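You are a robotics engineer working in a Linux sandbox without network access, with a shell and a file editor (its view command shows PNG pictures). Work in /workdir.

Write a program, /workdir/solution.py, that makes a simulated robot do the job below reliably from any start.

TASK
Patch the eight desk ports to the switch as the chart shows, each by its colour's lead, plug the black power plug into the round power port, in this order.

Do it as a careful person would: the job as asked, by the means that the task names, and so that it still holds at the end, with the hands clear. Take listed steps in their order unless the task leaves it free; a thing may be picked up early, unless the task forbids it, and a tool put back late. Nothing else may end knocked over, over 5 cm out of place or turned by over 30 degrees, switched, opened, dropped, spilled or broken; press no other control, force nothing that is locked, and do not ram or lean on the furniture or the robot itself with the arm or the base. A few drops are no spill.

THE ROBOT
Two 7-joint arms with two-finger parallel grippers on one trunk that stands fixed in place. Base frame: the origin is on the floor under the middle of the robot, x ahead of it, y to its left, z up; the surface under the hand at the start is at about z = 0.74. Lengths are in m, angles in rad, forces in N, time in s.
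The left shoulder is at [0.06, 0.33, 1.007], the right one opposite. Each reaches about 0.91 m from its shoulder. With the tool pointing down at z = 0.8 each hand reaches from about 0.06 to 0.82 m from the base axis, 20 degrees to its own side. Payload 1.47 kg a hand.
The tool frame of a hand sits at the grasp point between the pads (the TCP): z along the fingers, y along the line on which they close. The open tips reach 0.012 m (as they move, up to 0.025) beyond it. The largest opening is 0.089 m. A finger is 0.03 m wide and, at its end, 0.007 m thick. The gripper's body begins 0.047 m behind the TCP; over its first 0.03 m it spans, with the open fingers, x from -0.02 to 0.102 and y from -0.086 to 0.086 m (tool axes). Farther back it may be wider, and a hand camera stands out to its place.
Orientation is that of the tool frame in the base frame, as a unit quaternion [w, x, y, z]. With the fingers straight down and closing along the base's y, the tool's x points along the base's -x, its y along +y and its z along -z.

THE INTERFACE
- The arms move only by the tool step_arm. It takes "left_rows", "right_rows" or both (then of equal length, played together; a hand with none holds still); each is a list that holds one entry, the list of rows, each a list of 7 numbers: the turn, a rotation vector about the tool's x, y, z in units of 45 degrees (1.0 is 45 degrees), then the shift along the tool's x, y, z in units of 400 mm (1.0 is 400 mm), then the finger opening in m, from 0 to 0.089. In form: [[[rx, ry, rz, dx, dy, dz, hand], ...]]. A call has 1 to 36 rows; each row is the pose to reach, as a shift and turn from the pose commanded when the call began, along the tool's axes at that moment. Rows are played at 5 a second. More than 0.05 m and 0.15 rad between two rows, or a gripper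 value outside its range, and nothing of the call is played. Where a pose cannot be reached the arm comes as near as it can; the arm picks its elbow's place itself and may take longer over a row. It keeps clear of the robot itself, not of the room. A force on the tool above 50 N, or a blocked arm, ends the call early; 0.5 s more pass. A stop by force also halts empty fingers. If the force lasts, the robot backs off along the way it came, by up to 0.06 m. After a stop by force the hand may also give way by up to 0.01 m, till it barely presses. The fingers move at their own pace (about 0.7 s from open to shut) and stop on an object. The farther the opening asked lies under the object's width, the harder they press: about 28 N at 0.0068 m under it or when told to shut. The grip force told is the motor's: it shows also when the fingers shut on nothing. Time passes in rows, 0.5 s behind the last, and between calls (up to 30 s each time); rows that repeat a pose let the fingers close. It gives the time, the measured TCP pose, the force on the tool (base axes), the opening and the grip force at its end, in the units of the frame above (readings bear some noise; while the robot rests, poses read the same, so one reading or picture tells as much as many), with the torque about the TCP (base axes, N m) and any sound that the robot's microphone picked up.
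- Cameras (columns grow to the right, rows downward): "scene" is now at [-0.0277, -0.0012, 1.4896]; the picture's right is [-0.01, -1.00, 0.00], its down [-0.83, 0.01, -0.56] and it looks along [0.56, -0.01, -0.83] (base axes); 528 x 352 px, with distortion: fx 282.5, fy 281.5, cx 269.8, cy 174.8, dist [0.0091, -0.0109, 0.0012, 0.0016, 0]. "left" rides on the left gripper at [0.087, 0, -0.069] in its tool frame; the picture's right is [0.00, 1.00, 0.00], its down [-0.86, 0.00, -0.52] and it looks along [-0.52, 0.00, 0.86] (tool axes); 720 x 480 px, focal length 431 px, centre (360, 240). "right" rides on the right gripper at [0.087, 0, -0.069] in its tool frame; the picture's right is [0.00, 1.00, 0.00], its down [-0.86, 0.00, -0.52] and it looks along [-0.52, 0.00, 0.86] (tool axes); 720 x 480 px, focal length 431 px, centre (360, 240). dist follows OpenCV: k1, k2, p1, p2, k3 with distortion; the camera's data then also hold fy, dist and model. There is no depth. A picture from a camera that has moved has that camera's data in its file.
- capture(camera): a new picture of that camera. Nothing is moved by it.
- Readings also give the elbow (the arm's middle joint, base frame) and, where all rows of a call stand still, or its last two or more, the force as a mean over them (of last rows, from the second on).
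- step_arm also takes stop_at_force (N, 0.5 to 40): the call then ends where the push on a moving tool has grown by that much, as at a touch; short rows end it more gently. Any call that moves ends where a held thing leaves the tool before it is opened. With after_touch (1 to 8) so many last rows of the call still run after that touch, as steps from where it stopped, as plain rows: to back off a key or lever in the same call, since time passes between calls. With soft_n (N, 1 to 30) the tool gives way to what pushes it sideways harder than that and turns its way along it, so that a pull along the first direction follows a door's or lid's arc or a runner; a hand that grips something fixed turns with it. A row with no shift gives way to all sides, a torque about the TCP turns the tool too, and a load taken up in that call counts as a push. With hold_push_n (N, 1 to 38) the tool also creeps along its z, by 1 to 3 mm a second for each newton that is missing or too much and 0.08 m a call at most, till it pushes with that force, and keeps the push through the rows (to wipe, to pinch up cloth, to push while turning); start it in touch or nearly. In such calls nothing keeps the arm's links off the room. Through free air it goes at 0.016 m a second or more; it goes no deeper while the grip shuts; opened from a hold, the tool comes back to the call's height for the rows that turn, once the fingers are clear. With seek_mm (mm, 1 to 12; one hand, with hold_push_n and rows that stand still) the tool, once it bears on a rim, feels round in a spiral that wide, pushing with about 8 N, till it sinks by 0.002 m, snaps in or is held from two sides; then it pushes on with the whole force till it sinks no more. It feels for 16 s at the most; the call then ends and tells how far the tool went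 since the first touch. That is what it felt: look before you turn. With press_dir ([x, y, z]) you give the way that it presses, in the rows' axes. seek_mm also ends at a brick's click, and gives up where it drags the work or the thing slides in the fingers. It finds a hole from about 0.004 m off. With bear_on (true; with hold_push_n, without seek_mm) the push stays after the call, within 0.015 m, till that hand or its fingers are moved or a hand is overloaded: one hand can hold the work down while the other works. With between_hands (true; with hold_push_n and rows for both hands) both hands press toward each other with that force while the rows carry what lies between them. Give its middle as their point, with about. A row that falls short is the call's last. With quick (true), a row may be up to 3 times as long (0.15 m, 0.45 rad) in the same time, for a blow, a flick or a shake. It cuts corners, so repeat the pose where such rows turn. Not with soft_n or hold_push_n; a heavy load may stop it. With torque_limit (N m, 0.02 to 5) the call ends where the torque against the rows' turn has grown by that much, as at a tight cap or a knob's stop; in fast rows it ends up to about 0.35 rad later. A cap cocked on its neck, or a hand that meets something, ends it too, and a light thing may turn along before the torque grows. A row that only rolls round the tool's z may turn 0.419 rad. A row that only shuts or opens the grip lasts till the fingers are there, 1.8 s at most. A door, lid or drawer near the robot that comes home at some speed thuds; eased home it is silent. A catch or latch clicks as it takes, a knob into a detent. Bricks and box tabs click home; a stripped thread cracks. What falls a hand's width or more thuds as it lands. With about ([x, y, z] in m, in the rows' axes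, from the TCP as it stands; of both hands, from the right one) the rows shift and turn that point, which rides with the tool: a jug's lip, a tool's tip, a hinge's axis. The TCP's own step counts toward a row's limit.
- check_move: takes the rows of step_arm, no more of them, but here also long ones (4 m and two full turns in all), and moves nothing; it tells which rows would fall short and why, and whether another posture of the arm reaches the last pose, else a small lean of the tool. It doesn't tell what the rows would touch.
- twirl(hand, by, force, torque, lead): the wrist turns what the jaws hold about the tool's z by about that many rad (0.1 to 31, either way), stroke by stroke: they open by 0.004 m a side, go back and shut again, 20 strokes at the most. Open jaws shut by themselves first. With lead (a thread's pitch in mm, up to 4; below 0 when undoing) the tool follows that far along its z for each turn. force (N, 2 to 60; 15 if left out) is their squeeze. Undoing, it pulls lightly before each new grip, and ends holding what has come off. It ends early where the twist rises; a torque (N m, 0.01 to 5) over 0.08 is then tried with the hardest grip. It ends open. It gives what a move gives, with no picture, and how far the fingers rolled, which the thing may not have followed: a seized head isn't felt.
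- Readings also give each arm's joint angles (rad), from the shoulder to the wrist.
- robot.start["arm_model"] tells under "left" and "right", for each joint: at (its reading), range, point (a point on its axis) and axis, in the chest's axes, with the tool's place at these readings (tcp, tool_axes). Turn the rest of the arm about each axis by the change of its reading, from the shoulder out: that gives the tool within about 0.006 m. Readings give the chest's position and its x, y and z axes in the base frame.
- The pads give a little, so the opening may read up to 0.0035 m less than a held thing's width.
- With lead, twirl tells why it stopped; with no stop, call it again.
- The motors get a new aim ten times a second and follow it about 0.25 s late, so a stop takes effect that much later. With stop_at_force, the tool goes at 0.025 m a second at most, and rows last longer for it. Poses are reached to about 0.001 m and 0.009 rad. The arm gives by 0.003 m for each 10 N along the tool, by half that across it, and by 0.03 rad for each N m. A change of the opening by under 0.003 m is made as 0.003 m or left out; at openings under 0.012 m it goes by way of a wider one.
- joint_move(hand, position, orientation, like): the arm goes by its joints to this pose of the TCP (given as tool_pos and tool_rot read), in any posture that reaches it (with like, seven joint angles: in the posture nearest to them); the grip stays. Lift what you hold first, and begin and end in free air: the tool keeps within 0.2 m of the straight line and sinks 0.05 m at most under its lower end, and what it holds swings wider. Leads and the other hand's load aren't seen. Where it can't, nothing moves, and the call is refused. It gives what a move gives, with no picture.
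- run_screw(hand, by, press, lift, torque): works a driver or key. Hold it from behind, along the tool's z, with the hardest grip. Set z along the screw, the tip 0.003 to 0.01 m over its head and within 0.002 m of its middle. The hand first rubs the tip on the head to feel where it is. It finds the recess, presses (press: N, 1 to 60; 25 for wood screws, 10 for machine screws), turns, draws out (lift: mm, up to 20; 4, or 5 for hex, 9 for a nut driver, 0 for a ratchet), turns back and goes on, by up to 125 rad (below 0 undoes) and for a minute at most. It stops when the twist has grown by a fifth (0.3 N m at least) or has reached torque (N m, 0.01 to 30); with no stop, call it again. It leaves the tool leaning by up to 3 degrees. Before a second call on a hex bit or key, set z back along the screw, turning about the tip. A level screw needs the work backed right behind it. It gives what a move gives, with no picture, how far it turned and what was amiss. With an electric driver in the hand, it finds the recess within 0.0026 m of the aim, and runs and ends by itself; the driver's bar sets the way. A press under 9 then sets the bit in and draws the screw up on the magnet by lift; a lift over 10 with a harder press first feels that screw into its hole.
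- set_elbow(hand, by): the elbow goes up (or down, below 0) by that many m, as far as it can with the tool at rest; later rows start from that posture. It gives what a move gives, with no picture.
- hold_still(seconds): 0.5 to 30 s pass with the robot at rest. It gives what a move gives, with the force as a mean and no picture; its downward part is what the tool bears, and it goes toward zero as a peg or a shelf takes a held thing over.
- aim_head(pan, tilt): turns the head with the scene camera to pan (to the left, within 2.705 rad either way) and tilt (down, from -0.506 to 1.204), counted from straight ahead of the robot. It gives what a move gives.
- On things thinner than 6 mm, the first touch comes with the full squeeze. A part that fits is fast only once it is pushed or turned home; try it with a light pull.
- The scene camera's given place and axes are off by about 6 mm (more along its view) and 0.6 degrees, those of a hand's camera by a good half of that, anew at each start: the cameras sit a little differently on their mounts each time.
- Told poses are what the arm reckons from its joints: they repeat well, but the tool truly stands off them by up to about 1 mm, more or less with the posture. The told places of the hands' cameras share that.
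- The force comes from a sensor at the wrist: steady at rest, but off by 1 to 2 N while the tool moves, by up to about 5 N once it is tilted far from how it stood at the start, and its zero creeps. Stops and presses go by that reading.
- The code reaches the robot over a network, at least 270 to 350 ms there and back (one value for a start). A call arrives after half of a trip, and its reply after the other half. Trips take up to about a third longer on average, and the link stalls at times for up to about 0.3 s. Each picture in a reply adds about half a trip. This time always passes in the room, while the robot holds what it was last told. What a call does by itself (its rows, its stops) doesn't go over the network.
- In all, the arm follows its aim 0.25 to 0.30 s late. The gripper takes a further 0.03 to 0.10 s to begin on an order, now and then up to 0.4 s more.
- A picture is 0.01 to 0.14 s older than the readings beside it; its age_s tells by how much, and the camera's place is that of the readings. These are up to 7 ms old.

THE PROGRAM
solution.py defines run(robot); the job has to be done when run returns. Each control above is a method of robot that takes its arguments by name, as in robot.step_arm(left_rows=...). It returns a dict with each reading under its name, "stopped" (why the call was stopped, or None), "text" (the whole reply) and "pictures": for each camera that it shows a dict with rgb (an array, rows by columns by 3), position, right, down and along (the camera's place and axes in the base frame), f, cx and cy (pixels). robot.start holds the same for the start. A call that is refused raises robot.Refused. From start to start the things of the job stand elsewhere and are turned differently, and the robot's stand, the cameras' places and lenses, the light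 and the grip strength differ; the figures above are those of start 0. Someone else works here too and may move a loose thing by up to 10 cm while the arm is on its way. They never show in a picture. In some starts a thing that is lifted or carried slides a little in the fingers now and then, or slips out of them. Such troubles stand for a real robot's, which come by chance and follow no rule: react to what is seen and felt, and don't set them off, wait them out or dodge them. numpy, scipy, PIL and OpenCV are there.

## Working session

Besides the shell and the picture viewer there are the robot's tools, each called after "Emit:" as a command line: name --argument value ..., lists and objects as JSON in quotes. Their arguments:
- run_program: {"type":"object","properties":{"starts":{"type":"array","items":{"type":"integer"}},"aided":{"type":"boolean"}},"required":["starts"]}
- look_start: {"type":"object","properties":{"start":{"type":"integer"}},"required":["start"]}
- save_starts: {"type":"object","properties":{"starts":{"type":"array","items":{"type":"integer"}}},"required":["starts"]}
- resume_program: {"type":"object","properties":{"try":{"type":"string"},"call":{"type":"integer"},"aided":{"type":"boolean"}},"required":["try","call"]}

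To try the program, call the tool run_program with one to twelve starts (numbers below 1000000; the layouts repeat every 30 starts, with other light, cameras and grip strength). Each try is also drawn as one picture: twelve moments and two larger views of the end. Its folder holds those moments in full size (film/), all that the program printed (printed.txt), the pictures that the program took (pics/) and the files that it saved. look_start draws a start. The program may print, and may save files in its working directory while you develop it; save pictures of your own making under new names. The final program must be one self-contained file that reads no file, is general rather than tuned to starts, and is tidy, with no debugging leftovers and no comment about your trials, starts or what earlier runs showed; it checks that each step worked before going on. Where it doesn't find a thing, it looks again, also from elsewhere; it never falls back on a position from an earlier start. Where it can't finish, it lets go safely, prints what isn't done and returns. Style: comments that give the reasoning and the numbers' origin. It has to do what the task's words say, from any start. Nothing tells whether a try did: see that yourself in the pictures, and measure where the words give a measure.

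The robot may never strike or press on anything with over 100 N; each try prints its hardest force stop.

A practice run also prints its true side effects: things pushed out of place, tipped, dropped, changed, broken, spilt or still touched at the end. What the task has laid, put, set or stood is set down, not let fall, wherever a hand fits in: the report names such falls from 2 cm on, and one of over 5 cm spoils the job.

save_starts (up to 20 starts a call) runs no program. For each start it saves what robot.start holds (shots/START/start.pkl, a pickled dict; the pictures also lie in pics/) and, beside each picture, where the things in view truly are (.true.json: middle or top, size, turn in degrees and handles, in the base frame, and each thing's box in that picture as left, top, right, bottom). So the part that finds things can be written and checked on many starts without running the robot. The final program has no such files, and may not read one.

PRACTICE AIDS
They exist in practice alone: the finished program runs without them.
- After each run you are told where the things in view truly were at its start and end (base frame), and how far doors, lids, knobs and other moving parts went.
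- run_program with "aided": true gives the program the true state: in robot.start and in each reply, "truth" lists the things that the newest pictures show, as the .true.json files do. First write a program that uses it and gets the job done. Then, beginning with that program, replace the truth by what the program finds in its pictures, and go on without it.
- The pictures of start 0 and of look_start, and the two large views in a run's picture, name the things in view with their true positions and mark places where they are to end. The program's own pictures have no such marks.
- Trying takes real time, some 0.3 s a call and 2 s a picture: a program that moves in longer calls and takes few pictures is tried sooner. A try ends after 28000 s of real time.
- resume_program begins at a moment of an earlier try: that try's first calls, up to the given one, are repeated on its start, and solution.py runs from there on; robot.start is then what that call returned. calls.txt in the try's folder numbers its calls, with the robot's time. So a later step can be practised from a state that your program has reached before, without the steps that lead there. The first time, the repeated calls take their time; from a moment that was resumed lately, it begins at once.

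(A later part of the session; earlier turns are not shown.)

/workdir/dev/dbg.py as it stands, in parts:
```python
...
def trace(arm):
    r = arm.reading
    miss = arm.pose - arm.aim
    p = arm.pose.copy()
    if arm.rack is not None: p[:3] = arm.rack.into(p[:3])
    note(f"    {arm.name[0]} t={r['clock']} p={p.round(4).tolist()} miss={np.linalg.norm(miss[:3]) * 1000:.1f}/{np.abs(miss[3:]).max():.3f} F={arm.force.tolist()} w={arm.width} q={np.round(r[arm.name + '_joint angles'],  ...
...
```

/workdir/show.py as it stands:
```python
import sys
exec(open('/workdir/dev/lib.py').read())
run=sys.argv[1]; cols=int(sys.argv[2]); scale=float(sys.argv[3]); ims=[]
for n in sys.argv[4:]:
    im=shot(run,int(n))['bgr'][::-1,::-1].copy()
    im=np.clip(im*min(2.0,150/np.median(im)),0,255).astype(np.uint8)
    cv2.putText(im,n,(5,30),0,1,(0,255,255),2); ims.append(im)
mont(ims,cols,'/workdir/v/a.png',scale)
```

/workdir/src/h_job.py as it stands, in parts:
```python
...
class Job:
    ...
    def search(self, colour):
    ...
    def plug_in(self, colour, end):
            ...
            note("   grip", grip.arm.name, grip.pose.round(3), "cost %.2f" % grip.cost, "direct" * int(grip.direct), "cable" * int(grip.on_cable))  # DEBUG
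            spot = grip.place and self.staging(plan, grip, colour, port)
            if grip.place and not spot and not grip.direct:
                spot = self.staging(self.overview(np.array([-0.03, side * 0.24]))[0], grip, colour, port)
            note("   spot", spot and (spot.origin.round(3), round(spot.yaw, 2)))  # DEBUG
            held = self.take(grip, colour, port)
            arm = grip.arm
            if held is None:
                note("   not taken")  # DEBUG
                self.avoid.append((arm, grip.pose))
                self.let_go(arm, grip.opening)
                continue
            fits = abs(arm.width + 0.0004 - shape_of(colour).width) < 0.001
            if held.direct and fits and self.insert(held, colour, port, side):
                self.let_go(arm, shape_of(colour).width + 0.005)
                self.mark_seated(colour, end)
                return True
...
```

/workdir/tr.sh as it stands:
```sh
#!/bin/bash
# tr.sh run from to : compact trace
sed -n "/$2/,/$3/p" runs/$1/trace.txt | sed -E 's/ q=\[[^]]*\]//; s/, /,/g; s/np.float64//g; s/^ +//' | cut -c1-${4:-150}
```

Emit:
run_program --starts '[33,34,35,36,37,38,39,40]'

```text
start 33: the program ran to its end; ended at 937 s after 506 calls; force stops 0; side effects: none; picture: runs/015_start33/film.png
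truly, at the start (base frame, m): red patch lead middle [0.436, 0.498, 0.743]; red plug middle [0.557, 0.523, 0.746], turned -86.0 degrees; red plug middle [0.559, 0.49, 0.746], turned -86.0 degrees; yellow patch lead middle [0.435, 0.358, 0.743]; yellow plug middle [0.556, 0.381, 0.746], turned -87.0 degrees; yellow plug middle [0.558, 0.348, 0.746], turned -87.0 degrees; green patch lead middle [0.578, 0.547, 0.743]; green plug middle [0.696, 0.565, 0.746], turned -78.0 degrees; green plug middle [0.703, 0.533, 0.746], turned -78.0 degrees; blue patch lead middle [0.542, 0.453, 0.743]; blue plug middle [0.664, 0.476, 0.746], turned -91.0 degrees; blue plug middle [0.664, 0.443, 0.746], turned -91.0 degrees; orange patch lead middle [0.43, -0.178, 0.744]; orange plug middle [0.54, -0.118, 0.746], turned -68.0 degrees; orange plug middle [0.55, -0.151, 0.746], turned -71.0 degrees; purple patch lead middle [0.412, -0.295, 0.743]
truly, at the end (base frame, m): red patch lead middle [0.501, 0.291, 0.773]; red plug middle [0.645, 0.27, 0.825], turned -91.0 degrees; red plug middle [0.539, 0.211, 0.772], turned -92.0 degrees; yellow patch lead middle [0.542, 0.194, 0.776]; yellow plug middle [0.54, 0.27, 0.772], turned -89.0 degrees; yellow plug middle [0.645, 0.24, 0.825], turned -89.0 degrees; green patch lead middle [0.52, 0.259, 0.783]; green plug middle [0.644, 0.21, 0.825], turned -90.0 degrees; green plug middle [0.539, 0.181, 0.772], turned -92.0 degrees; blue patch lead middle [0.526, 0.162, 0.77]; blue plug middle [0.645, 0.18, 0.825], turned -90.0 degrees; blue plug middle [0.54, 0.24, 0.772], turned -90.0 degrees; orange patch lead middle [0.546, 0.045, 0.79]; orange plug middle [0.54, 0.09, 0.772], turned -89.0 degrees; orange plug middle [0.645, 0.15, 0.825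], turned -88.0 degrees; purple patch lead middle [0.505, 0.08, 0.779]
not done pink 0
not done pink 0
15 seated

start 34: the program ran to its end; ended at 1088 s after 564 calls; force stops 0; side effects: none; picture: runs/015_start34/film.png
truly, at the start (base frame, m): red patch lead middle [0.507, 0.151, 0.743]; red plug middle [0.63, 0.14, 0.746], turned -103.0 degrees; red plug middle [0.623, 0.108, 0.746], turned -103.0 degrees; yellow patch lead middle [0.361, 0.033, 0.743]; yellow plug middle [0.484, 0.037, 0.746], turned -96.0 degrees; yellow plug middle [0.48, 0.004, 0.746], turned -96.0 degrees; green patch lead middle [0.467, 0.257, 0.743]; green plug middle [0.588, 0.23, 0.746], turned -111.0 degrees; green plug middle [0.576, 0.199, 0.746], turned -111.0 degrees; blue patch lead middle [0.581, 0.023, 0.743]; blue plug middle [0.678, 0.033, 0.746], turned -55.0 degrees; blue plug middle [0.697, 0.006, 0.746], turned -55.0 degrees; orange patch lead middle [0.325, -0.53, 0.742]; orange plug middle [0.436, -0.478, 0.746], turned -72.0 degrees; orange plug middle [0.446, -0.509, 0.746], turned -72.0 degrees; purple patch lead middle [0.5, -0.719, 0.743]
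truly, at the end (base frame, m): red patch lead middle [0.452, -0.059, 0.773]; red plug middle [0.595, -0.08, 0.825], turned -90.0 degrees; red plug middle [0.49, -0.139, 0.772], turned -92.0 degrees; yellow patch lead middle [0.469, -0.151, 0.774]; yellow plug middle [0.49, -0.08, 0.772], turned -90.0 degrees; yellow plug middle [0.595, -0.11, 0.825], turned -90.0 degrees; green patch lead middle [0.453, -0.101, 0.782]; green plug middle [0.595, -0.14, 0.825], turned -90.0 degrees; green plug middle [0.49, -0.17, 0.772], turned -91.0 degrees; blue patch lead middle [0.491, -0.083, 0.786]; blue plug middle [0.49, -0.11, 0.772], turned -88.0 degrees; blue plug middle [0.595, -0.169, 0.825], turned -90.0 degrees; orange patch lead middle [0.463, -0.178, 0.783]; orange plug middle [0.49, -0.26, 0.772], turned -89.0 degrees; orange plug middle [0.595, -0.2, 0.825], turned -90.0 degrees; purple patch lead middle [0.455, -0.27, 0.777]
not done power
16 seated

start 35: the program ran to its end; ended at 855 s after 485 calls; force stops 0; side effects: none; picture: runs/015_start35/film.png
truly, at the start (base frame, m): red patch lead middle [0.392, 0.464, 0.742]; red plug middle [0.513, 0.489, 0.746], turned -87.0 degrees; red plug middle [0.515, 0.456, 0.746], turned -89.0 degrees; yellow patch lead middle [0.393, 0.385, 0.744]; yellow plug middle [0.511, 0.338, 0.746], turned -121.0 degrees; yellow plug middle [0.487, 0.312, 0.746], turned -115.0 degrees; green patch lead middle [0.51, 0.525, 0.743]; green plug middle [0.632, 0.538, 0.746], turned -87.0 degrees; green plug middle [0.633, 0.505, 0.746], turned -87.0 degrees; blue patch lead middle [0.349, 0.41, 0.744]; blue plug middle [0.473, 0.439, 0.747], turned -115.0 degrees; blue plug middle [0.466, 0.393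, 0.747], turned -6.0 degrees; orange patch lead middle [0.5, -0.214, 0.743]; orange plug middle [0.619, -0.18, 0.746], turned -81.0 degrees; orange plug middle [0.622, -0.213, 0.746], turned -85.0 degrees; purple patch lead middle [0.539, -0.376, 0.743]
truly, at the end (base frame, m): red patch lead middle [0.501, 0.238, 0.771]; red plug middle [0.645, 0.22, 0.825], turned -90.0 degrees; red plug middle [0.54, 0.16, 0.772], turned -90.0 degrees; yellow patch lead middle [0.527, 0.146, 0.778]; yellow plug middle [0.645, 0.19, 0.825], turned -90.0 degrees; yellow plug middle [0.54, 0.22, 0.772], turned -91.0 degrees; green patch lead middle [0.51, 0.187, 0.777]; green plug middle [0.645, 0.161, 0.825], turned -92.0 degrees; green plug middle [0.54, 0.13, 0.772], turned -91.0 degrees; blue patch lead middle [0.495, 0.115, 0.782]; blue plug middle [0.645, 0.13, 0.825], turned 90.0 degrees; blue plug middle [0.54, 0.19, 0.772], turned 90.0 degrees; orange patch lead middle [0.515, 0.123, 0.783]; orange plug middle [0.54, 0.04, 0.772], turned -90.0 degrees; orange plug middle [0.645, 0.1, 0.825], turned -88.0 degrees; purple patch lead middle [0.508, 0.029, 0.777]
not done blue 0
17 seated

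start 36: the program ran to its end; ended at 983 s after 512 calls; force stops 0; side effects: none; picture: runs/015_start36/film.png
truly, at the start (base frame, m): red patch lead middle [0.382, 0.486, 0.742]; red plug middle [0.505, 0.468, 0.746], turned -106.0 degrees; red plug middle [0.495, 0.436, 0.746], turned -106.0 degrees; yellow patch lead middle [0.407, 0.327, 0.742]; yellow plug middle [0.529, 0.345, 0.746], turned -89.0 degrees; yellow plug middle [0.529, 0.312, 0.746], turned -89.0 degrees; green patch lead middle [0.62, 0.476, 0.743]; blue patch lead middle [0.557, 0.386, 0.743]; blue plug middle [0.681, 0.39, 0.746], turned -75.0 degrees; orange patch lead middle [0.476, -0.17, 0.743]; orange plug middle [0.599, -0.175, 0.746], turned -100.0 degrees; orange plug middle [0.594, -0.208, 0.746], turned -100.0 degrees; purple patch lead middle [0.418, -0.395, 0.743]; purple plug middle [0.533, -0.352, 0.746], turned -77.0 degrees; purple plug middle [0.541, -0.384, 0.746], turned -77.0 degrees; white patch lead middle [0.386, -0.006, 0.742]
truly, at the end (base frame, m): red patch lead middle [0.5, 0.238, 0.773]; red plug middle [0.644, 0.22, 0.825], turned -90.0 degrees; red plug middle [0.539, 0.16, 0.772], turned -91.0 degrees; yellow patch lead middle [0.531, 0.144, 0.776]; yellow plug middle [0.644, 0.19, 0.825], turned -88.0 degrees; yellow plug middle [0.54, 0.22, 0.772], turned -89.0 degrees; green patch lead middle [0.5, 0.161, 0.773]; green plug middle [0.645, 0.16, 0.825], turned -89.0 degrees; green plug middle [0.54, 0.13, 0.772], turned -91.0 degrees; blue patch lead middle [0.518, 0.113, 0.776]; blue plug middle [0.645, 0.13, 0.825], turned -89.0 degrees; blue plug middle [0.54, 0.19, 0.772], turned -90.0 degrees; orange patch lead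 middle [0.514, 0.122, 0.785]; orange plug middle [0.54, 0.04, 0.772], turned -90.0 degrees; orange plug middle [0.645, 0.101, 0.825], turned -90.0 degrees; purple patch lead middle [0.527, 0.021, 0.807]
17 seated

start 37: the program ran to its end; ended at 1321 s after 722 calls; force stops 1, the hardest at 50 N; side effects: none; picture: runs/015_start37/film.png
truly, at the start (base frame, m): red patch lead middle [0.621, 0.42, 0.743]; red plug middle [0.734, 0.37, 0.746], turned -83.0 degrees; yellow patch lead middle [0.465, 0.291, 0.743]; yellow plug middle [0.586, 0.311, 0.746], turned -88.0 degrees; yellow plug middle [0.587, 0.278, 0.746], turned -88.0 degrees; green patch lead middle [0.503, 0.586, 0.743]; green plug middle [0.622, 0.554, 0.746], turned -112.0 degrees; green plug middle [0.61, 0.524, 0.746], turned -112.0 degrees; blue patch lead middle [0.532, 0.392, 0.743]; blue plug middle [0.656, 0.386, 0.746], turned -100.0 degrees; blue plug middle [0.65, 0.354, 0.746], turned -100.0 degrees; orange patch lead middle [0.463, -0.247, 0.743]; orange plug middle [0.561, -0.172, 0.746], turned -61.0 degrees; orange plug middle [0.577, -0.201, 0.746], turned -61.0 degrees; purple patch lead middle [0.443, -0.42, 0.742]; purple plug middle [0.552, -0.363, 0.746], turned -70.0 degrees
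truly, at the end (base frame, m): red patch lead middle [0.576, 0.091, 0.772]; red plug middle [0.695, 0.071, 0.825], turned -91.0 degrees; red plug middle [0.589, 0.131, 0.772], turned -91.0 degrees; yellow patch lead middle [0.562, 0.246, 0.773]; yellow plug middle [0.695, 0.191, 0.825], turned -91.0 degrees; yellow plug middle [0.59, 0.19, 0.772], turned -91.0 degrees; green patch lead middle [0.549, 0.18, 0.772]; green plug middle [0.695, 0.16, 0.825], turned -91.0 degrees; green plug middle [0.589, 0.1, 0.771], turned -90.0 degrees; blue patch lead middle [0.582, 0.094, 0.771]; blue plug middle [0.695, 0.13, 0.825], turned -91.0 degrees; blue plug middle [0.59, 0.16, 0.772], turned -91.0 degrees; orange patch lead middle [0.563, 0.123, 0.784]; orange plug middle [0.59, 0.04, 0.772], turned -90.0 degrees; orange plug middle [0.695, 0.1, 0.825], turned -91.0 degrees; purple patch lead middle [0.52, -0.206, 0.752]
not done white 0
not done purple 0
not done white 0
not done purple 0
not done power
12 seated

start 38: the program ran to its end; ended at 716 s after 400 calls; force stops 0; side effects: none; picture: runs/015_start38/film.png
truly, at the start (base frame, m): red patch lead middle [0.541, 0.389, 0.743]; red plug middle [0.665, 0.403, 0.746], turned -96.0 degrees; red plug middle [0.662, 0.37, 0.746], turned -96.0 degrees; yellow patch lead middle [0.346, 0.183, 0.742]; yellow plug middle [0.457, 0.237, 0.746], turned -72.0 degrees; yellow plug middle [0.467, 0.206, 0.746], turned -72.0 degrees; green patch lead middle [0.432, 0.448, 0.743]; green plug middle [0.555, 0.449, 0.746], turned -97.0 degrees; green plug middle [0.551, 0.417, 0.746], turned -97.0 degrees; blue patch lead middle [0.512, 0.26, 0.743]; blue plug middle [0.619, 0.284, 0.746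], turned -59.0 degrees; blue plug middle [0.636, 0.256, 0.746], turned -59.0 degrees; orange patch lead middle [0.329, -0.281, 0.742]; orange plug middle [0.452, -0.276, 0.746], turned -95.0 degrees; orange plug middle [0.449, -0.309, 0.746], turned -95.0 degrees; purple patch lead middle [0.322, -0.408, 0.742]
truly, at the end (base frame, m): red patch lead middle [0.45, 0.138, 0.772]; red plug middle [0.595, 0.12, 0.825], turned -90.0 degrees; red plug middle [0.49, 0.06, 0.772], turned -90.0 degrees; yellow patch lead middle [0.484, 0.045, 0.774]; yellow plug middle [0.595, 0.09, 0.825], turned -89.0 degrees; yellow plug middle [0.49, 0.12, 0.772], turned -90.0 degrees; green patch lead middle [0.454, 0.099, 0.779]; green plug middle [0.595, 0.06, 0.825], turned -90.0 degrees; green plug middle [0.489, 0.031, 0.772], turned -93.0 degrees; blue patch lead middle [0.502, 0.128, 0.79]; blue plug middle [0.595, 0.03, 0.825], turned -91.0 degrees; blue plug middle [0.489, 0.09, 0.772], turned -90.0 degrees; orange patch lead middle [0.46, 0.023, 0.787]; orange plug middle [0.489, -0.06, 0.772], turned -91.0 degrees; orange plug middle [0.595, 0.001, 0.825], turned -91.0 degrees; purple patch lead middle [0.455, -0.068, 0.778]
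17 seated

start 39: the program ran to its end; ended at 1196 s after 604 calls; force stops 6, the hardest at 76 N; side effects: none; picture: runs/015_start39/film.png
truly, at the start (base frame, m): red patch lead middle [0.625, 0.447, 0.745]; red plug middle [0.724, 0.516, 0.746], turned -60.0 degrees; red plug middle [0.741, 0.487, 0.746], turned -60.0 degrees; yellow patch lead middle [0.43, 0.335, 0.742]; yellow plug middle [0.55, 0.308, 0.746], turned -110.0 degrees; yellow plug middle [0.539, 0.277, 0.746], turned -110.0 degrees; green patch lead middle [0.585, 0.632, 0.743]; green plug middle [0.705, 0.605, 0.746], turned -110.0 degrees; green plug middle [0.694, 0.574, 0.746], turned -110.0 degrees; blue patch lead middle [0.534, 0.535, 0.743]; blue plug middle [0.655, 0.51, 0.746], turned -110.0 degrees; blue plug middle [0.644, 0.479, 0.746], turned -110.0 degrees; orange patch lead middle [0.57, -0.099, 0.743]; orange plug middle [0.692, -0.082, 0.746], turned -90.0 degrees; orange plug middle [0.692, -0.115, 0.746], turned -90.0 degrees; purple patch lead middle [0.607, -0.313, 0.743]
truly, at the end (base frame, m): red patch lead middle [0.597, 0.37, 0.788]; red plug middle [0.693, 0.321, 0.825], turned -93.0 degrees; red plug middle [0.589, 0.26, 0.772], turned -91.0 degrees; yellow patch lead middle [0.577, 0.37, 0.783]; yellow plug middle [0.695, 0.29, 0.824], turned -90.0 degrees; yellow plug middle [0.589, 0.32, 0.772], turned -91.0 degrees; green patch lead middle [0.552, 0.3, 0.789]; green plug middle [0.695, 0.26, 0.825], turned -89.0 degrees; green plug middle [0.59, 0.23, 0.772], turned -90.0 degrees; blue patch lead middle [0.569, 0.227, 0.779]; blue plug middle [0.695, 0.23, 0.825], turned -89.0 degrees; blue plug middle [0.59, 0.29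, 0.772], turned -90.0 degrees; orange patch lead middle [0.566, 0.221, 0.794]; orange plug middle [0.59, 0.14, 0.772], turned -90.0 degrees; orange plug middle [0.695, 0.2, 0.825], turned -91.0 degrees; purple patch lead middle [0.556, 0.129, 0.78]
not done yellow 1
17 seated

start 40: the program ran to its end; ended at 894 s after 476 calls; force stops 0; side effects: none; picture: runs/015_start40/film.png
truly, at the start (base frame, m): red patch lead middle [0.624, 0.374, 0.743]; red plug middle [0.742, 0.354, 0.746], turned -99.0 degrees; red plug middle [0.737, 0.322, 0.746], turned -99.0 degrees; yellow patch lead middle [0.516, 0.256, 0.743]; yellow plug middle [0.634, 0.288, 0.746], turned -82.0 degrees; yellow plug middle [0.639, 0.256, 0.746], turned -82.0 degrees; green patch lead middle [0.639, 0.442, 0.743]; green plug middle [0.764, 0.444, 0.746], turned -96.0 degrees; green plug middle [0.757, 0.413, 0.746], turned -99.0 degrees; blue patch lead middle [0.558, 0.416, 0.744]; blue plug middle [0.678, 0.402, 0.746], turned -104.0 degrees; blue plug middle [0.674, 0.369, 0.746], turned -105.0 degrees; orange patch lead middle [0.424, -0.223, 0.742]; orange plug middle [0.547, -0.229, 0.746], turned -100.0 degrees; orange plug middle [0.542, -0.261, 0.746], turned -100.0 degrees; purple patch lead middle [0.544, -0.462, 0.743]
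truly, at the end (base frame, m): red patch lead middle [0.555, 0.198, 0.771]; red plug middle [0.695, 0.17, 0.825], turned -90.0 degrees; red plug middle [0.59, 0.11, 0.772], turned -91.0 degrees; yellow patch lead middle [0.577, 0.1, 0.775]; yellow plug middle [0.695, 0.14, 0.825], turned -91.0 degrees; yellow plug middle [0.59, 0.17, 0.772], turned -90.0 degrees; green patch lead middle [0.554, 0.149, 0.776]; green plug middle [0.695, 0.11, 0.825], turned -91.0 degrees; green plug middle [0.59, 0.081, 0.772], turned -92.0 degrees; blue patch lead middle [0.575, 0.065, 0.77]; blue plug middle [0.695, 0.081, 0.825], turned -91.0 degrees; blue plug middle [0.59, 0.14, 0.772], turned -90.0 degrees; orange patch lead middle [0.56, 0.073, 0.787]; orange plug middle [0.59, -0.01, 0.772], turned -90.0 degrees; orange plug middle [0.695, 0.051, 0.825], turned -90.0 degrees; purple patch lead middle [0.555, -0.02, 0.779]
17 seated
```

```bash
cd /workdir; cat > sum.sh <<'E'
#!/bin/bash
# sum.sh run... : attempts that were not plain successes
python3 - "$@" <<'P'
import sys,re
for run in sys.argv[1:]:
    print('#####',run); line=''; shots=[]; good=[]
    def flush():
        global good
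        if not line: return
        if re.search(r'direct p\S+ SNAP( short)?$',line) and 'POP' not in line and '!' not in line: good.append(line.split()[0][:2]+line.split()[1]); return
        if good: print('  ok:',' '.join(good)); good=[]
        print(line, 's%d-%d'%(shots[0],shots[-1]) if shots else '')
    for l in open(f'/workdir/runs/{run}/trace.txt'):
        l=l.strip()
        if l.startswith('=='):
            flush(); p=l.split(); cur=f'{p[1]} {p[2]} t={float(p[3]):.0f}'; line=cur; shots=[]
        elif l.startswith('shot'): shots.append(int(l.split()[1]))
        elif not line:
            if l.startswith('!'): print(l)
        elif l.startswith('grip'): line+=' | '+l.split()[1][0]+' '+l[l.index('cost')+5:].strip()
        elif l.startswith('probe'): line+=' p'+re.findall(r'\[ *(\S+)',l)[0]
        elif l.startswith(('not taken','lost','no grip','!')): line+=' '+l.upper()[:40]
        elif l[:4] in('l t=','r t='):
            if 'snap' in l: line+=' SNAP'
            if 'pop' in l: line+=' POP'
            if 'left the tool' in l: line+=' LEFT'
            elif 'stopped in' in l: line+=' stop'
            m=re.search(r'miss=(\S+)/(\S+)',l)
            if float(m[1])>18 or float(m[2])>0.07: line+=' short'
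    flush()
P
E
./sum.sh 015_start3{3,4,5,6,8,9} 015_start40;  grep -E "^(calib|fine|chart|\[)" runs/015_start37/trace.txt
```

```text
##### 015_start33
  ok: ye0 ye1 bl0 bl1 re0 re1
green 0 t=270 | l 0.27 direct p-16. p-13.1 p-10.4 p-14.7 p-11.7 s37-40
green 0 t=323 | l 0.03 direct p-7.3 short s41-44
  ok: gr0 gr1 wh0 wh1 or0 or1
pink 0 t=563 | r 1.02 direct NOT TAKEN s69-70
pink 0 t=579 | r 2.22 s71-72
pink 0 t=605 | r 0.03 direct s73-74
pink 0 t=632 | r 0.03 direct s75-76
pink 0 t=652 | r 0.03 direct s77-78
  ok: pu0 pu1
pink 0 t=750 | r 0.03 direct s87-88
pink 0 t=773 | r 0.03 direct s89-90
pink 0 t=794 | r 0.03 direct s91-92
pink 0 t=817 | r 0.03 direct s93-94
pink 0 t=838 | r 0.03 direct s95-96
black 0 t=867 | r 0.93 s97-98
  ok: bl0
end 0 t=929 s103-103
##### 015_start34
blue 0 t=65 | l 2.23 s13-14
  ok: bl0
blue 1 t=118 | l 0.93 s19-20
blue 1 t=139 | l 0.47 direct p-3.5 short short s21-24
  ok: bl1
yellow 0 t=221 | l 2.67  cable s29-30
  ok: ye0 ye1 re0 re1 gr0 gr1
white 0 t=457 | r 3.22  cable NOT TAKEN s55-59
white 0 t=479 | r 3.39  cable stop s60-64
white 0 t=519 | r 3.32  cable stop s65-66
  ok: wh0
white 1 t=582 | r 0.03 direct NOT TAKEN s71-72
white 1 t=592 | r 1.46 s73-74
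  ok: wh1
orange 0 t=662 | r 0.93 s79-80
  ok: or0 or1
pink 0 t=750 | r 0.93 s89-90
  ok: pi0 pi1
purple 0 t=837 | r 0.93 s99-100
  ok: pu0 pu1
black 0 t=934 | r 1.18 s110-111
black 0 t=964 | r 0.93 s112-113
black 0 t=995 | r 0.93 s114-115
black 0 t=1020 | r 0.93 s116-117
black 0 t=1046 | r 0.93 s118-119
end 0 t=1074 s120-120
##### 015_start35
yellow 0 t=63 | l 0.96 s13-14
  ok: ye0 ye1
blue 0 t=148 | l 0.03 direct s23-24
blue 0 t=168 | l 0.03 direct s25-26
blue 0 t=186 | l 0.03 direct s27-28
blue 0 t=205 | l 0.03 direct s29-30
blue 0 t=223 | l 0.03 direct s31-32
  ok: re0 re1 gr0
green 1 t=339 | l 4.53  cable stop stop s45-47
  ok: gr1 wh0 wh1
orange 0 t=473 | r 0.03 direct stop p-6.8 SNAP s60-63
  ok: or1 pi0 pi1 pu0 pu1
blue 0 t=672 | l 0.96 s85-86
blue 0 t=697 | l 0.97 s87-88
  ok: bl0 bl1
black 0 t=791 | r 0.93 s98-99
  ok: bl0
end 0 t=848 s104-104
##### 015_start36
  ok: ye0 ye1 bl0 bl1
green 0 t=197 | l 1.44 s29-31
green 0 t=233 | l 0.93 s32-33
green 0 t=265 | l 0.96 s34-35
  ok: gr0 gr1
red 0 t=365 | l 2.50  cable s44-45
  ok: re0 re1 wh0 wh1 or0 or1
pink 0 t=580 | r 0.94 s70-71
  ok: pi0 pi1
purple 0 t=674 | r 0.03 direct short stop s80-83
  ok: pu0
purple 1 t=749 | l 4.32  cable short short s88-92
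purple 1 t=788 | l 4.30  cable stop s93-98
  ok: pu1
black 0 t=875 | r 1.29 s103-105
black 0 t=908 | r 0.93 s106-107
  ok: bl0
end 0 t=975 s112-112
##### 015_start38
  ok: ye0 ye1 bl0 bl1 re0 re1 gr0 gr1 wh0 wh1 or0 or1 pi0 pi1 pu0 pu1
black 0 t=602 | r 1.27 s80-82
black 0 t=634 | r 0.93 s83-84
  ok: bl0
end 0 t=708 s89-89
##### 015_start39
  ok: ye0
yellow 1 t=101 | l 3.26  cable stop short s17-18
yellow 1 t=125 | l 3.95  cable stop short stop s19-24
yellow 1 t=166 | l 4.38  cable stop s25-29
yellow 1 t=203 | l 4.17  cable stop s30-34
yellow 1 t=242 | l 4.14  cable s35-39
  ok: re0 re1
blue 0 t=350 | l 0.93 s48-49
  ok: bl0 bl1
green 0 t=442 | l 0.93 s58-59
  ok: gr0 gr1 wh0 wh1 or0 or1 pi0
pink 1 t=701 | l 0.96 s88-89
pink 1 t=726 | l 0.03 direct p-5.5 stop s90-93
pink 1 t=770 | l 0.98 s94-95
  ok: pi1
purple 0 t=829 | r 0.96 s100-101
purple 0 t=856 | r 0.95 s102-103
  ok: pu0 pu1
yellow 1 t=976 | l 3.24  cable s113-114
yellow 1 t=1002 stop short stop short short stop short | l 0.03 direct LEFT short LOST s115-116
  ok: ye1
black 0 t=1075 | r 1.89 short s121-122
black 0 t=1115 | r 0.93 s123-124
  ok: bl0
end 0 t=1188 s129-129
##### 015_start40
  ok: ye0 ye1 re0 re1
blue 0 t=185 | l 0.95 s29-30
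blue 0 t=210 | l 0.03 direct LEFT short LOST s31-32
  ok: bl0 bl1
green 0 t=289 | l 1.45 s41-43
green 0 t=328 | l 0.93 s44-45
green 0 t=362 | l 0.94 s46-47
green 0 t=389 | l 0.93 s48-49
  ok: gr0 gr1 wh0 wh1 or0 or1 pi0 pi1
purple 0 t=672 | r 0.95 s82-83
  ok: pu0 pu1
black 0 t=778 | r 1.58 s93-95
black 0 t=813 | r 0.93 s96-97
  ok: bl0
end 0 t=886 s102-102
fine 0.8357114208003263
calib [0.59889462 0.11457073 0.73995885] -9.628953680212884e-05 [-0.00139492 -0.00129999 -0.00398928  0.00017558 -0.0081128   0.00113353]
fine 0.48541839702982637
calib [0.60014211 0.08555296 0.73999391] 0.0018198241856219822 [-0.0016916   0.00328711 -0.01561126  0.00266866  0.00819961 -0.00288826]
chart 0.9557500780669494 [1.82081988e-01 2.75105475e-01 6.08895053e-06] ['yellow', 'blue', 'red', 'green', 'purple', 'pink', 'orange', 'white'] 0.06499618771114085
['yellow', 'green', 'blue', 'orange', 'red', 'purple', 'white', 'pink'] 0.5035294817190588
```

```bash
cd /workdir && ./tr.sh 015_start37 "^calib" "^chart" 150 | head -24; grep -n "stopped" runs/015_start37/trace.txt | cut -c1-330; grep -n "stopped" runs/015_start39/trace.txt | sed -E 's/ q=\[[^]]*\]//; s/, /,/g' | cut -c1-260; python3 show.py 015_start37 3 0.7 6 7 8
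```

```text
calib [0.59889462 0.11457073 0.73995885] -9.628953680212884e-05 [-0.00139492 -0.00129999 -0.00398928  0.00017558 -0.0081128   0.00113353]
r t=30.3 p=[-0.0502,-0.4121,0.2199,-0.1542,0.002,0.0002] miss=0.8/0.002 F=[0.0,0.4,0.1] w=0.0888  
shot 4
r t=33.4 p=[-0.0497,-0.259,0.2194,0.002,-0.0,-0.002] miss=1.2/0.002 F=[0.1,0.2,0.3] w=0.0888  
shot 5
r t=36.2 p=[-0.0503,-0.2603,0.2605,0.0,0.002,-0.002] miss=1.5/0.002 F=[0.1,-0.2,0.2] w=0.0888  
r t=39.9 p=[-0.329,-0.6741,0.3096,-1.2026,-0.0016,-0.0011] miss=0.7/0.003 F=[0.2,0.1,0.0] w=0.0888  
l t=43.7 p=[0.4707,0.145,0.9389,0.006,0.4478,0.0007] miss=2.1/0.006 F=[0.3,-0.2,0.3] w=0.0888  
shot 6
fine 0.48541839702982637
l t=46.4 p=[0.5314,0.1355,0.8591,0.0039,0.5986,0.0009] miss=2.5/0.004 F=[0.3,-0.7,0.3] w=0.0888  
shot 7
l t=49.8 p=[0.5506,0.1463,0.8485,0.7074,0.1952,0.0026] miss=2.5/0.007 F=[0.3,0.1,0.5] w=0.0888  
shot 8
l t=52.6 p=[0.5601,0.1871,0.8491,1.3042,0.0016,-0.0012] miss=2.8/0.004 F=[0.0,-0.4,-0.2] w=0.0888  
shot 9
calib [0.60014211 0.08555296 0.73999391] 0.0018198241856219822 [-0.0016916   0.00328711 -0.01561126  0.00266866  0.00819961 -0.00288826]
l t=60.3 p=[-0.0998,0.2197,0.2397,0.043,0.8477,0.007] miss=0.4/0.007 F=[0.7,-0.7,0.4] w=0.0888  
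shot 10
chart 0.9557500780669494 [1.82081988e-01 2.75105475e-01 6.08895053e-06] ['yellow','blue','red','green','purple','pink','orange','white'] 0.06499618771
787:    l t=1001.8 p=[-0.0335, -0.1345, 0.0372, 0.5858, 0.0679, -0.1921] miss=4.3/0.004 F=[-0.5, -0.1, 1.5] w=0.0 q=[0.27, 0.72, 0.42, 1.73, -0.47, 0.59, -1.62]  stopped in row 1 (left hand): the force on the tool passed its limit at 50 N (the readings are from after the stop); the commanded pose is now the measured one
76:    l t=117.5 p=[-0.0803,0.1543,0.0921,-0.1805,-0.0129,-0.0353] miss=95.4/0.050 F=[4.9,-7.9,-8.3] w=0.0027  stopped in row 9 (left hand): the force on the tool passed its limit at 60 N (the readings are from after the stop); the commanded pose is now the me
100:    l t=158.6 p=[-0.0723,0.2017,0.0951,-0.2328,-0.0135,-0.0398] miss=95.5/0.073 F=[1.5,-9.7,-5.9] w=0.0027  stopped in row 10 (left hand): the force on the tool passed its limit at 56 N (the readings are from after the stop); the commanded pose is now the 
101:    l t=163.4 p=[-0.0692,0.2066,0.0309,-0.2185,-0.0027,-0.0305] miss=8.1/0.014 F=[-0.5,-0.1,2.4] w=0.0027  stopped in row 18 (left hand): the force on the tool changed by as much as was asked; the commanded pose now lies on the row's line,as far along as t
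122:    l t=200.1 p=[-0.04,0.2905,0.029,2.362,0.0022,0.0052] miss=3.3/0.003 F=[-0.8,0.1,1.3] w=0.0032  stopped in row 4 (left hand): the force on the tool changed by as much as was asked; the commanded pose now lies on the row's line,as far along as the tool g
143:    l t=239.2 p=[-0.0394,0.2898,0.029,2.5677,-0.0044,0.0008] miss=3.9/0.000 F=[-0.7,0.1,1.3] w=0.0032  stopped in row 4 (left hand): the force on the tool changed by as much as was asked; the commanded pose now lies on the row's line,as far along as the to
534:    l t=766.7 p=[-0.0703,-0.2813,0.034,-0.2951,-0.0045,0.0034] miss=7.7/0.004 F=[-0.6,0.5,0.2] w=0.0135  stopped in row 4 (left hand): the force on the tool changed by as much as was asked; the commanded pose now lies on the row's line,as far along as the 
692:    l t=1006.5 p=[-0.0265,0.1906,0.1677,2.558,0.0487,-0.0439] miss=70.1/2.173 F=[9.1,-3.5,-9.3] w=0.0813  stopped in row 13 (left hand): the force on the tool passed its limit at 58 N (the readings are from after the stop); the commanded pose is now the me
693:    l t=1008.9 p=[-0.0192,0.1815,0.1846,2.5883,0.0865,-0.0629] miss=76.4/0.038 F=[10.6,-3.3,-13.6] w=0.0808  stopped in row 3 (left hand): the force on the tool passed its limit at 76 N (the readings are from after the stop); the commanded pose is now the 
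694:    l t=1010.5 p=[-0.0283,0.193,0.1803,2.5107,0.1293,-0.0864] miss=362.1/1.311 F=[23.9,-7.4,-22.7] w=0.0793  stopped (left hand): the force on the tool passed its limit at 70 N (the readings are from after the stop); the commanded pose is now the measured 
695:    l t=1012.4 p=[0.0726,0.2605,0.1327,2.1122,0.0895,0.0001] miss=182.7/1.727 F=[-4.2,-19.1,4.1] w=0.0892  stopped in row 6 (left hand): the force on the tool passed its limit at 54 N (the readings are from after the stop); the commanded pose is now the me
709:    l t=1036.8 p=[0.0005,0.2172,0.1426,0.142,0.0038,-0.0023] miss=153.8/0.142 F=[-0.8,0.3,-0.2] w=0.0  stopped in row 6 (left hand): the held thing left the tool; the commanded pose is now the measured one
```

View /workdir/v/a.png

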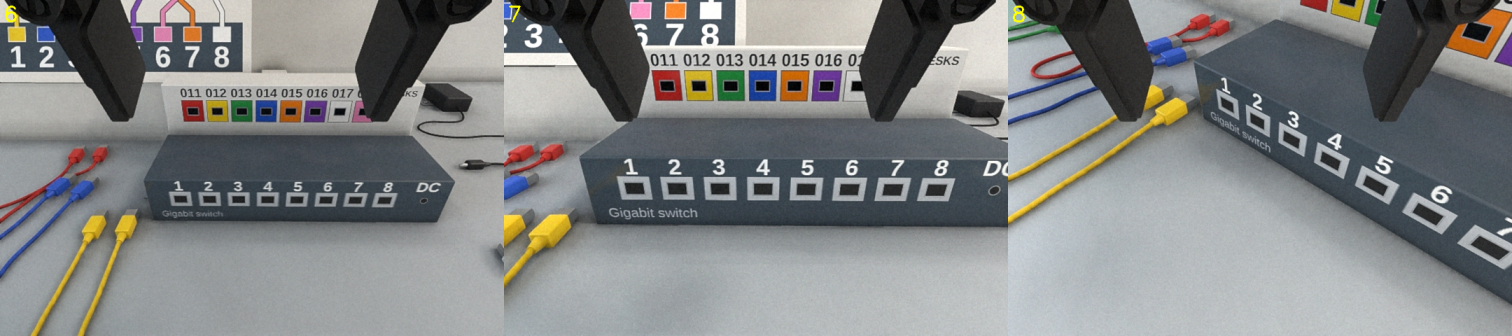

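```bash
cd /workdir && ./tr.sh 015_start39 "== yellow 1 10[01]\." "== yellow 1 12" 130; python3 show.py 015_start39 3 0.7 13 16 17 18 19 24 25 29 113 114 115 116
```

```text
== yellow 1 100.9
l t=103.3 p=[-0.0982,0.0862,0.2192,0.1522,-0.0021,-0.0018] miss=1.2/0.002 F=[-0.4,0.0,0.7] w=0.0887  
shot 17
plug [-0.027  0.087  0.   ] -0.61 0.87 0.0052
grip left [ 0.486  0.329  0.765 -0.105  0.     0.   ] cost 3.26  cable
spot None
l t=107.1 p=[-0.1138,0.114,0.1254,-0.1101,-0.0021,0.0019] miss=0.8/0.005 F=[-0.1,0.0,0.5] w=0.0887  
shot 18
l t=110.7 p=[-0.1138,0.1124,0.0413,-0.1301,-0.006,-0.0004] miss=0.8/0.006 F=[-0.8,0.8,0.2] w=0.0155  
l t=112.6 p=[-0.1135,0.1127,0.0256,-0.1301,-0.0041,0.0017] miss=1.1/0.004 F=[-0.4,0.4,0.3] w=0.0155  
l t=113.9 p=[-0.1136,0.1128,0.0256,-0.1301,-0.0041,0.0017] miss=1.1/0.004 F=[-0.5,0.4,0.3] w=0.0027  
l t=117.5 p=[-0.0803,0.1543,0.0921,-0.1805,-0.0129,-0.0353] miss=95.4/0.050 F=[4.9,-7.9,-8.3] w=0.0027  stopped in row 9 (left han
l t=121.8 p=[-0.0781,0.1581,0.0288,-0.1684,-0.0078,-0.0268] miss=5.4/0.012 F=[-2.3,1.0,5.6] w=0.0027  
l t=123.6 p=[-0.0778,0.1577,0.0298,-0.1684,-0.0078,-0.0268] miss=6.0/0.012 F=[-0.2,-0.3,2.7] w=0.0155  
l t=125.1 p=[-0.0795,0.1581,0.0559,-0.1684,-0.0078,-0.0268] miss=3.9/0.012 F=[-0.3,0.5,0.3] w=0.0155  
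== yellow 1 125.1
```

View /workdir/v/a.png

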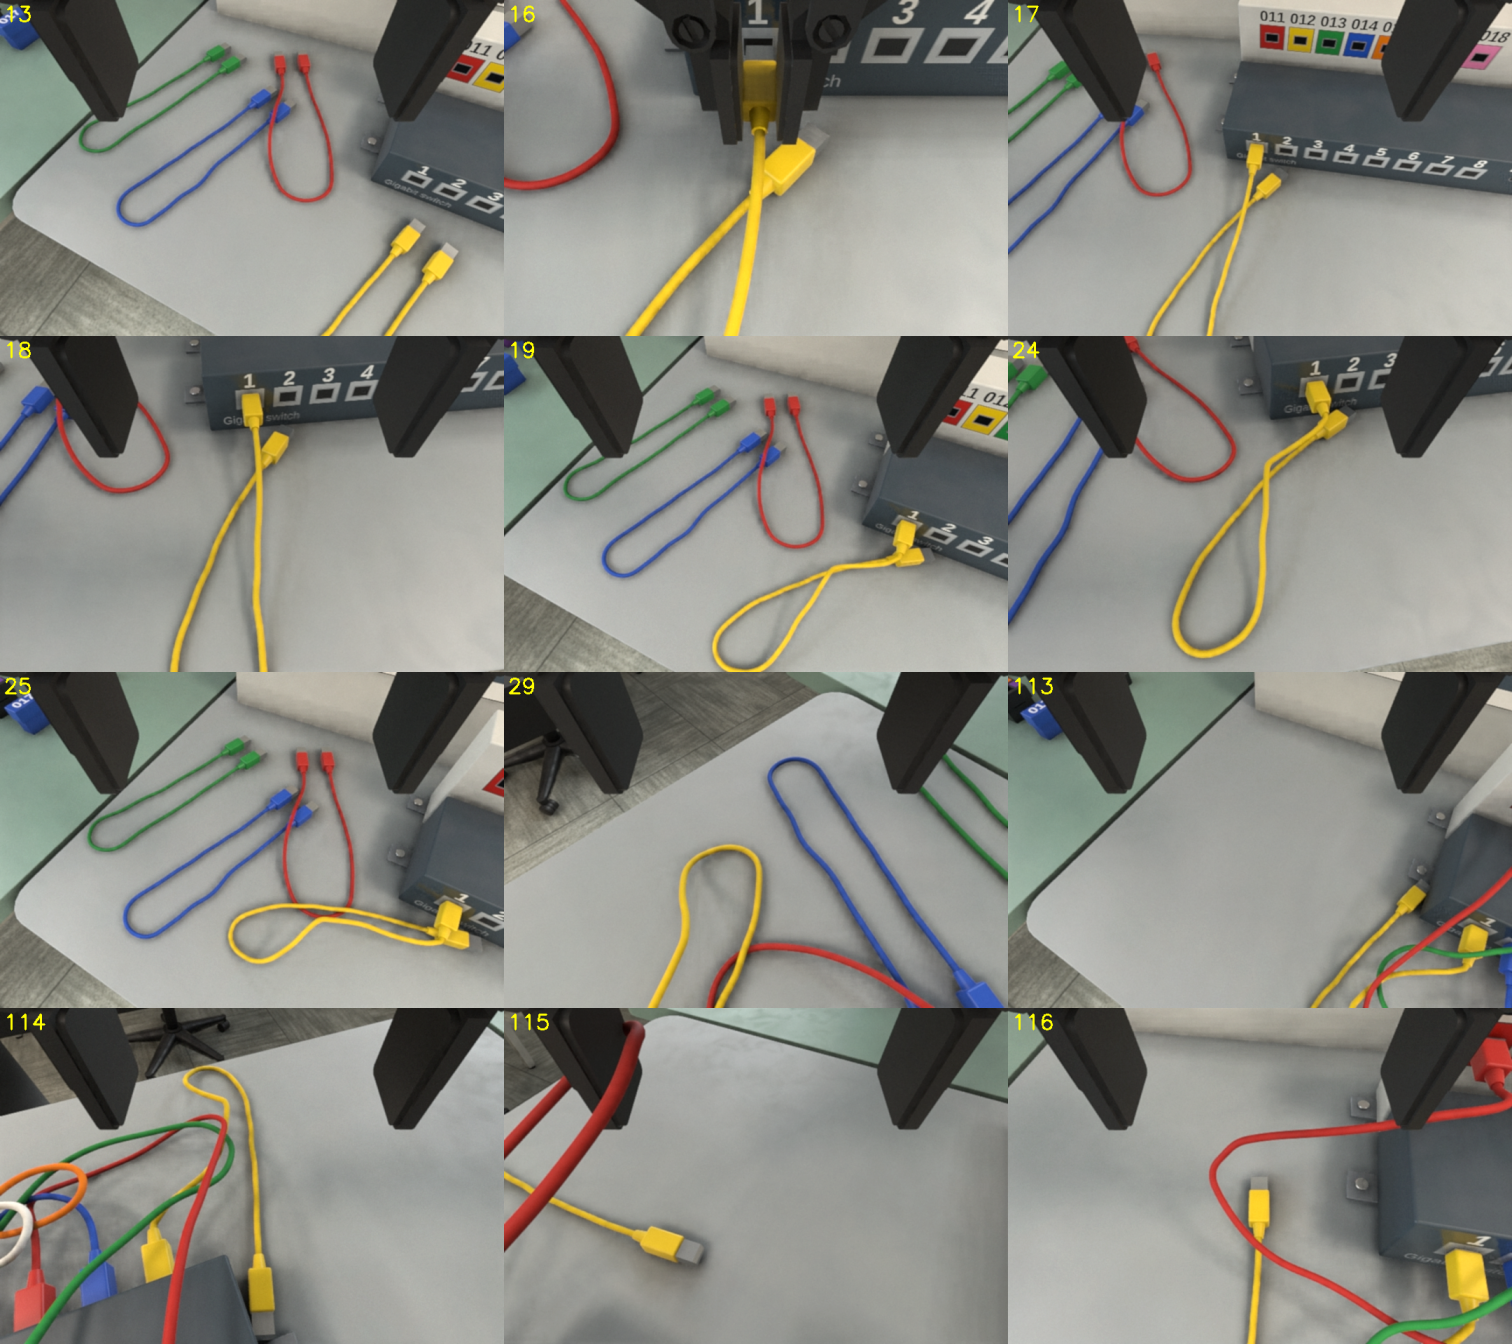

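```bash
cd /workdir && g(){ ./tr.sh $1 "$2" "$3" 110 | grep -E "^(==|plug|grip|spot)"; }; g 015_start34 "== black 0" "== end"; g 015_start40 "== green 0" "== green 1"; g 015_start33 "== pink 0 56" "== pink 0 63";  python3 show.py 015_start34 4 0.5 110 112 114 116 && cp v/a.png v/b.png && python3 show.py 015_start33 4 0.5 69 71 73 74 && cp v/a.png v/c.png && python3 show.py 015_start40 4 0.5 41 44 46 48 && python3 -c "
import cv2,numpy as np
cv2.imwrite('v/a.png',np.vstack([cv2.imread('v/b.png'),cv2.imread('v/a.png'),cv2.imread('v/c.png')]))"
```

```text
== black 0 933.8
plug [ 0.121 -0.259  0.   ] 1.87 0.73 0.0025
grip right [ 0.624 -0.455  0.767 -4.412  0.     0.   ] cost 1.18  
spot (array([ 0.   ,-0.405, 0.   ]),(-0.3))
plug [ 0.125 -0.261  0.   ] 1.81 0.75 0.0025
== black 0 964.0
plug [ 0.002 -0.393  0.   ] 1.04 0.82 0.0025
grip right [ 0.496 -0.588  0.767 -2.101  0.     0.   ] cost 0.93  
spot (array([ 0.  ,-0.33, 0.  ]),(-0.3))
plug [ 0.004 -0.392  0.   ] 0.92 0.81 0.0025
== black 0 994.6
plug [ 0.004 -0.323  0.   ] 0.34 0.86 0.0025
grip right [ 0.494 -0.512  0.767 -2.801  0.     0.   ] cost 0.93  
spot (array([-0.045,-0.285, 0.   ]),(-0.3))
plug [ 0.007 -0.321  0.   ] 0.3 0.73 0.0025
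== black 0 1020.0
plug [-0.052 -0.271  0.   ] 0.93 0.84 0.0025
grip right [ 0.441 -0.465  0.767 -2.211  0.     0.   ] cost 0.93  
spot (array([-0.06 ,-0.225, 0.   ]),(-0.15))
plug [-0.051 -0.271  0.   ] 0.87 0.78 0.0025
== black 0 1046.4
plug [-0.068 -0.213  0.   ] 1.02 0.83 0.0025
grip right [ 0.426 -0.408  0.767 -2.121  0.     0.   ] cost 0.93  
spot (array([-0.015,-0.285, 0.   ]),(-0.6))
plug [-0.069 -0.214  0.   ] 1.0 0.81 0.0025
== end 0 1074.0
== green 0 289.0
plug [0.157 0.348 0.   ] -0.14 0.86 0.0025
plug [0.165 0.379 0.   ] -0.1 0.86 0.0025
grip left [0.745 0.415 0.767 6.139 0.    0.   ] cost 1.45  
spot (array([-0.045, 0.315, 0.   ]),(-0.15))
plug [0.158 0.348 0.   ] -0.14 0.88 0.0025
plug [0.165 0.379 0.   ] -0.12 0.87 0.0025
== green 0 328.0
plug [-0.045  0.297  0.   ] -1.24 0.85 0.0025
plug [0.111 0.382 0.   ] -0.42 0.86 0.0025
grip left [0.55  0.373 0.767 1.898 0.    0.   ] cost 0.93  
spot (array([-0.015, 0.255, 0.   ]),(0.3))
plug [-0.046  0.299  0.   ] -1.24 0.84 0.0025
plug [0.111 0.382 0.   ] -0.44 0.84 0.0052
== green 0 361.5
plug [-0.003  0.247  0.   ] -0.59 0.88 0.0025
plug [0.08  0.373 0.   ] 0.0 0.88 0.0025
grip left [0.587 0.319 0.767 2.548 0.    0.   ] cost 0.94  
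spot (array([-0.03 , 0.225, 0.   ]),(-0.3))
plug [-0.004  0.247  0.   ] -0.59 0.85 0.0025
plug [0.08  0.372 0.   ] -0.02 0.86 0.0052
== green 0 388.7
plug [-0.027  0.221  0.   ] -0.73 0.88 0.0025
plug [0.073 0.37  0.   ] 0.04 0.85 0.0025
grip left [0.563 0.294 0.767 2.408 0.    0.   ] cost 0.93  
spot (array([0.015,0.285,0.   ]),(0.15))
plug [-0.028  0.222  0.   ] -0.73 0.85 0.0025
plug [0.072 0.37  0.   ] 0.02 0.76 None
== green 0 415.4
plug [0.026 0.284 0.   ] -0.08 0.86 0.0025
plug [0.064 0.37  0.   ] 0.08 0.87 0.0025
grip left [ 0.614  0.351  0.767 -0.084  0.     0.   ] cost 0.03 direct 
spot (array([0.  ,0.24,0.  ]),(0.15))
plug [0.026 0.283 0.   ] -0.08 0.88 0.0025
plug [0.065 0.369 0.   ] 0.06 0.88 0.0025
== green 1 450.5
== pink 0 563.2
plug [ 0.04  -0.347  0.   ] -0.93 0.85 None
plug [ 0.015 -0.362  0.   ] -1.09 0.86 0.0025
grip right [ 0.559 -0.187  0.767 -1.093  0.     0.   ] cost 1.02 direct 
spot (array([ 0.015,-0.39 , 0.   ]),(-0.3))
plug [ 0.04  -0.349  0.   ] -0.93 0.87 None
plug [ 0.015 -0.363  0.   ] -1.07 0.87 0.0025
== pink 0 578.7
plug [ 0.04  -0.348  0.   ] -0.93 0.87 None
plug [ 0.015 -0.362  0.   ] -1.07 0.86 0.0025
grip right [ 0.559 -0.187  0.767 -4.215  0.     0.   ] cost 2.22  
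spot (array([-0.015,-0.375, 0.   ]),(-0.75))
plug [ 0.038 -0.346  0.   ] -0.93 0.85 None
plug [ 0.013 -0.36   0.   ] -1.07 0.85 0.0025
== pink 0 605.1
plug [ 0.041 -0.357  0.   ] -0.95 0.87 0.0025
plug [-0.012 -0.375  0.   ] -1.18 0.86 0.0025
grip right [ 0.584 -0.182  0.767 -0.953  0.     0.   ] cost 0.03 direct 
spot (array([ 0.09,-0.3 , 0.  ]),(-0.3))
plug [ 0.04  -0.358  0.   ] -0.97 0.86 0.0025
plug [-0.014 -0.376  0.   ] -1.22 0.84 0.0025
== pink 0 632.3
```

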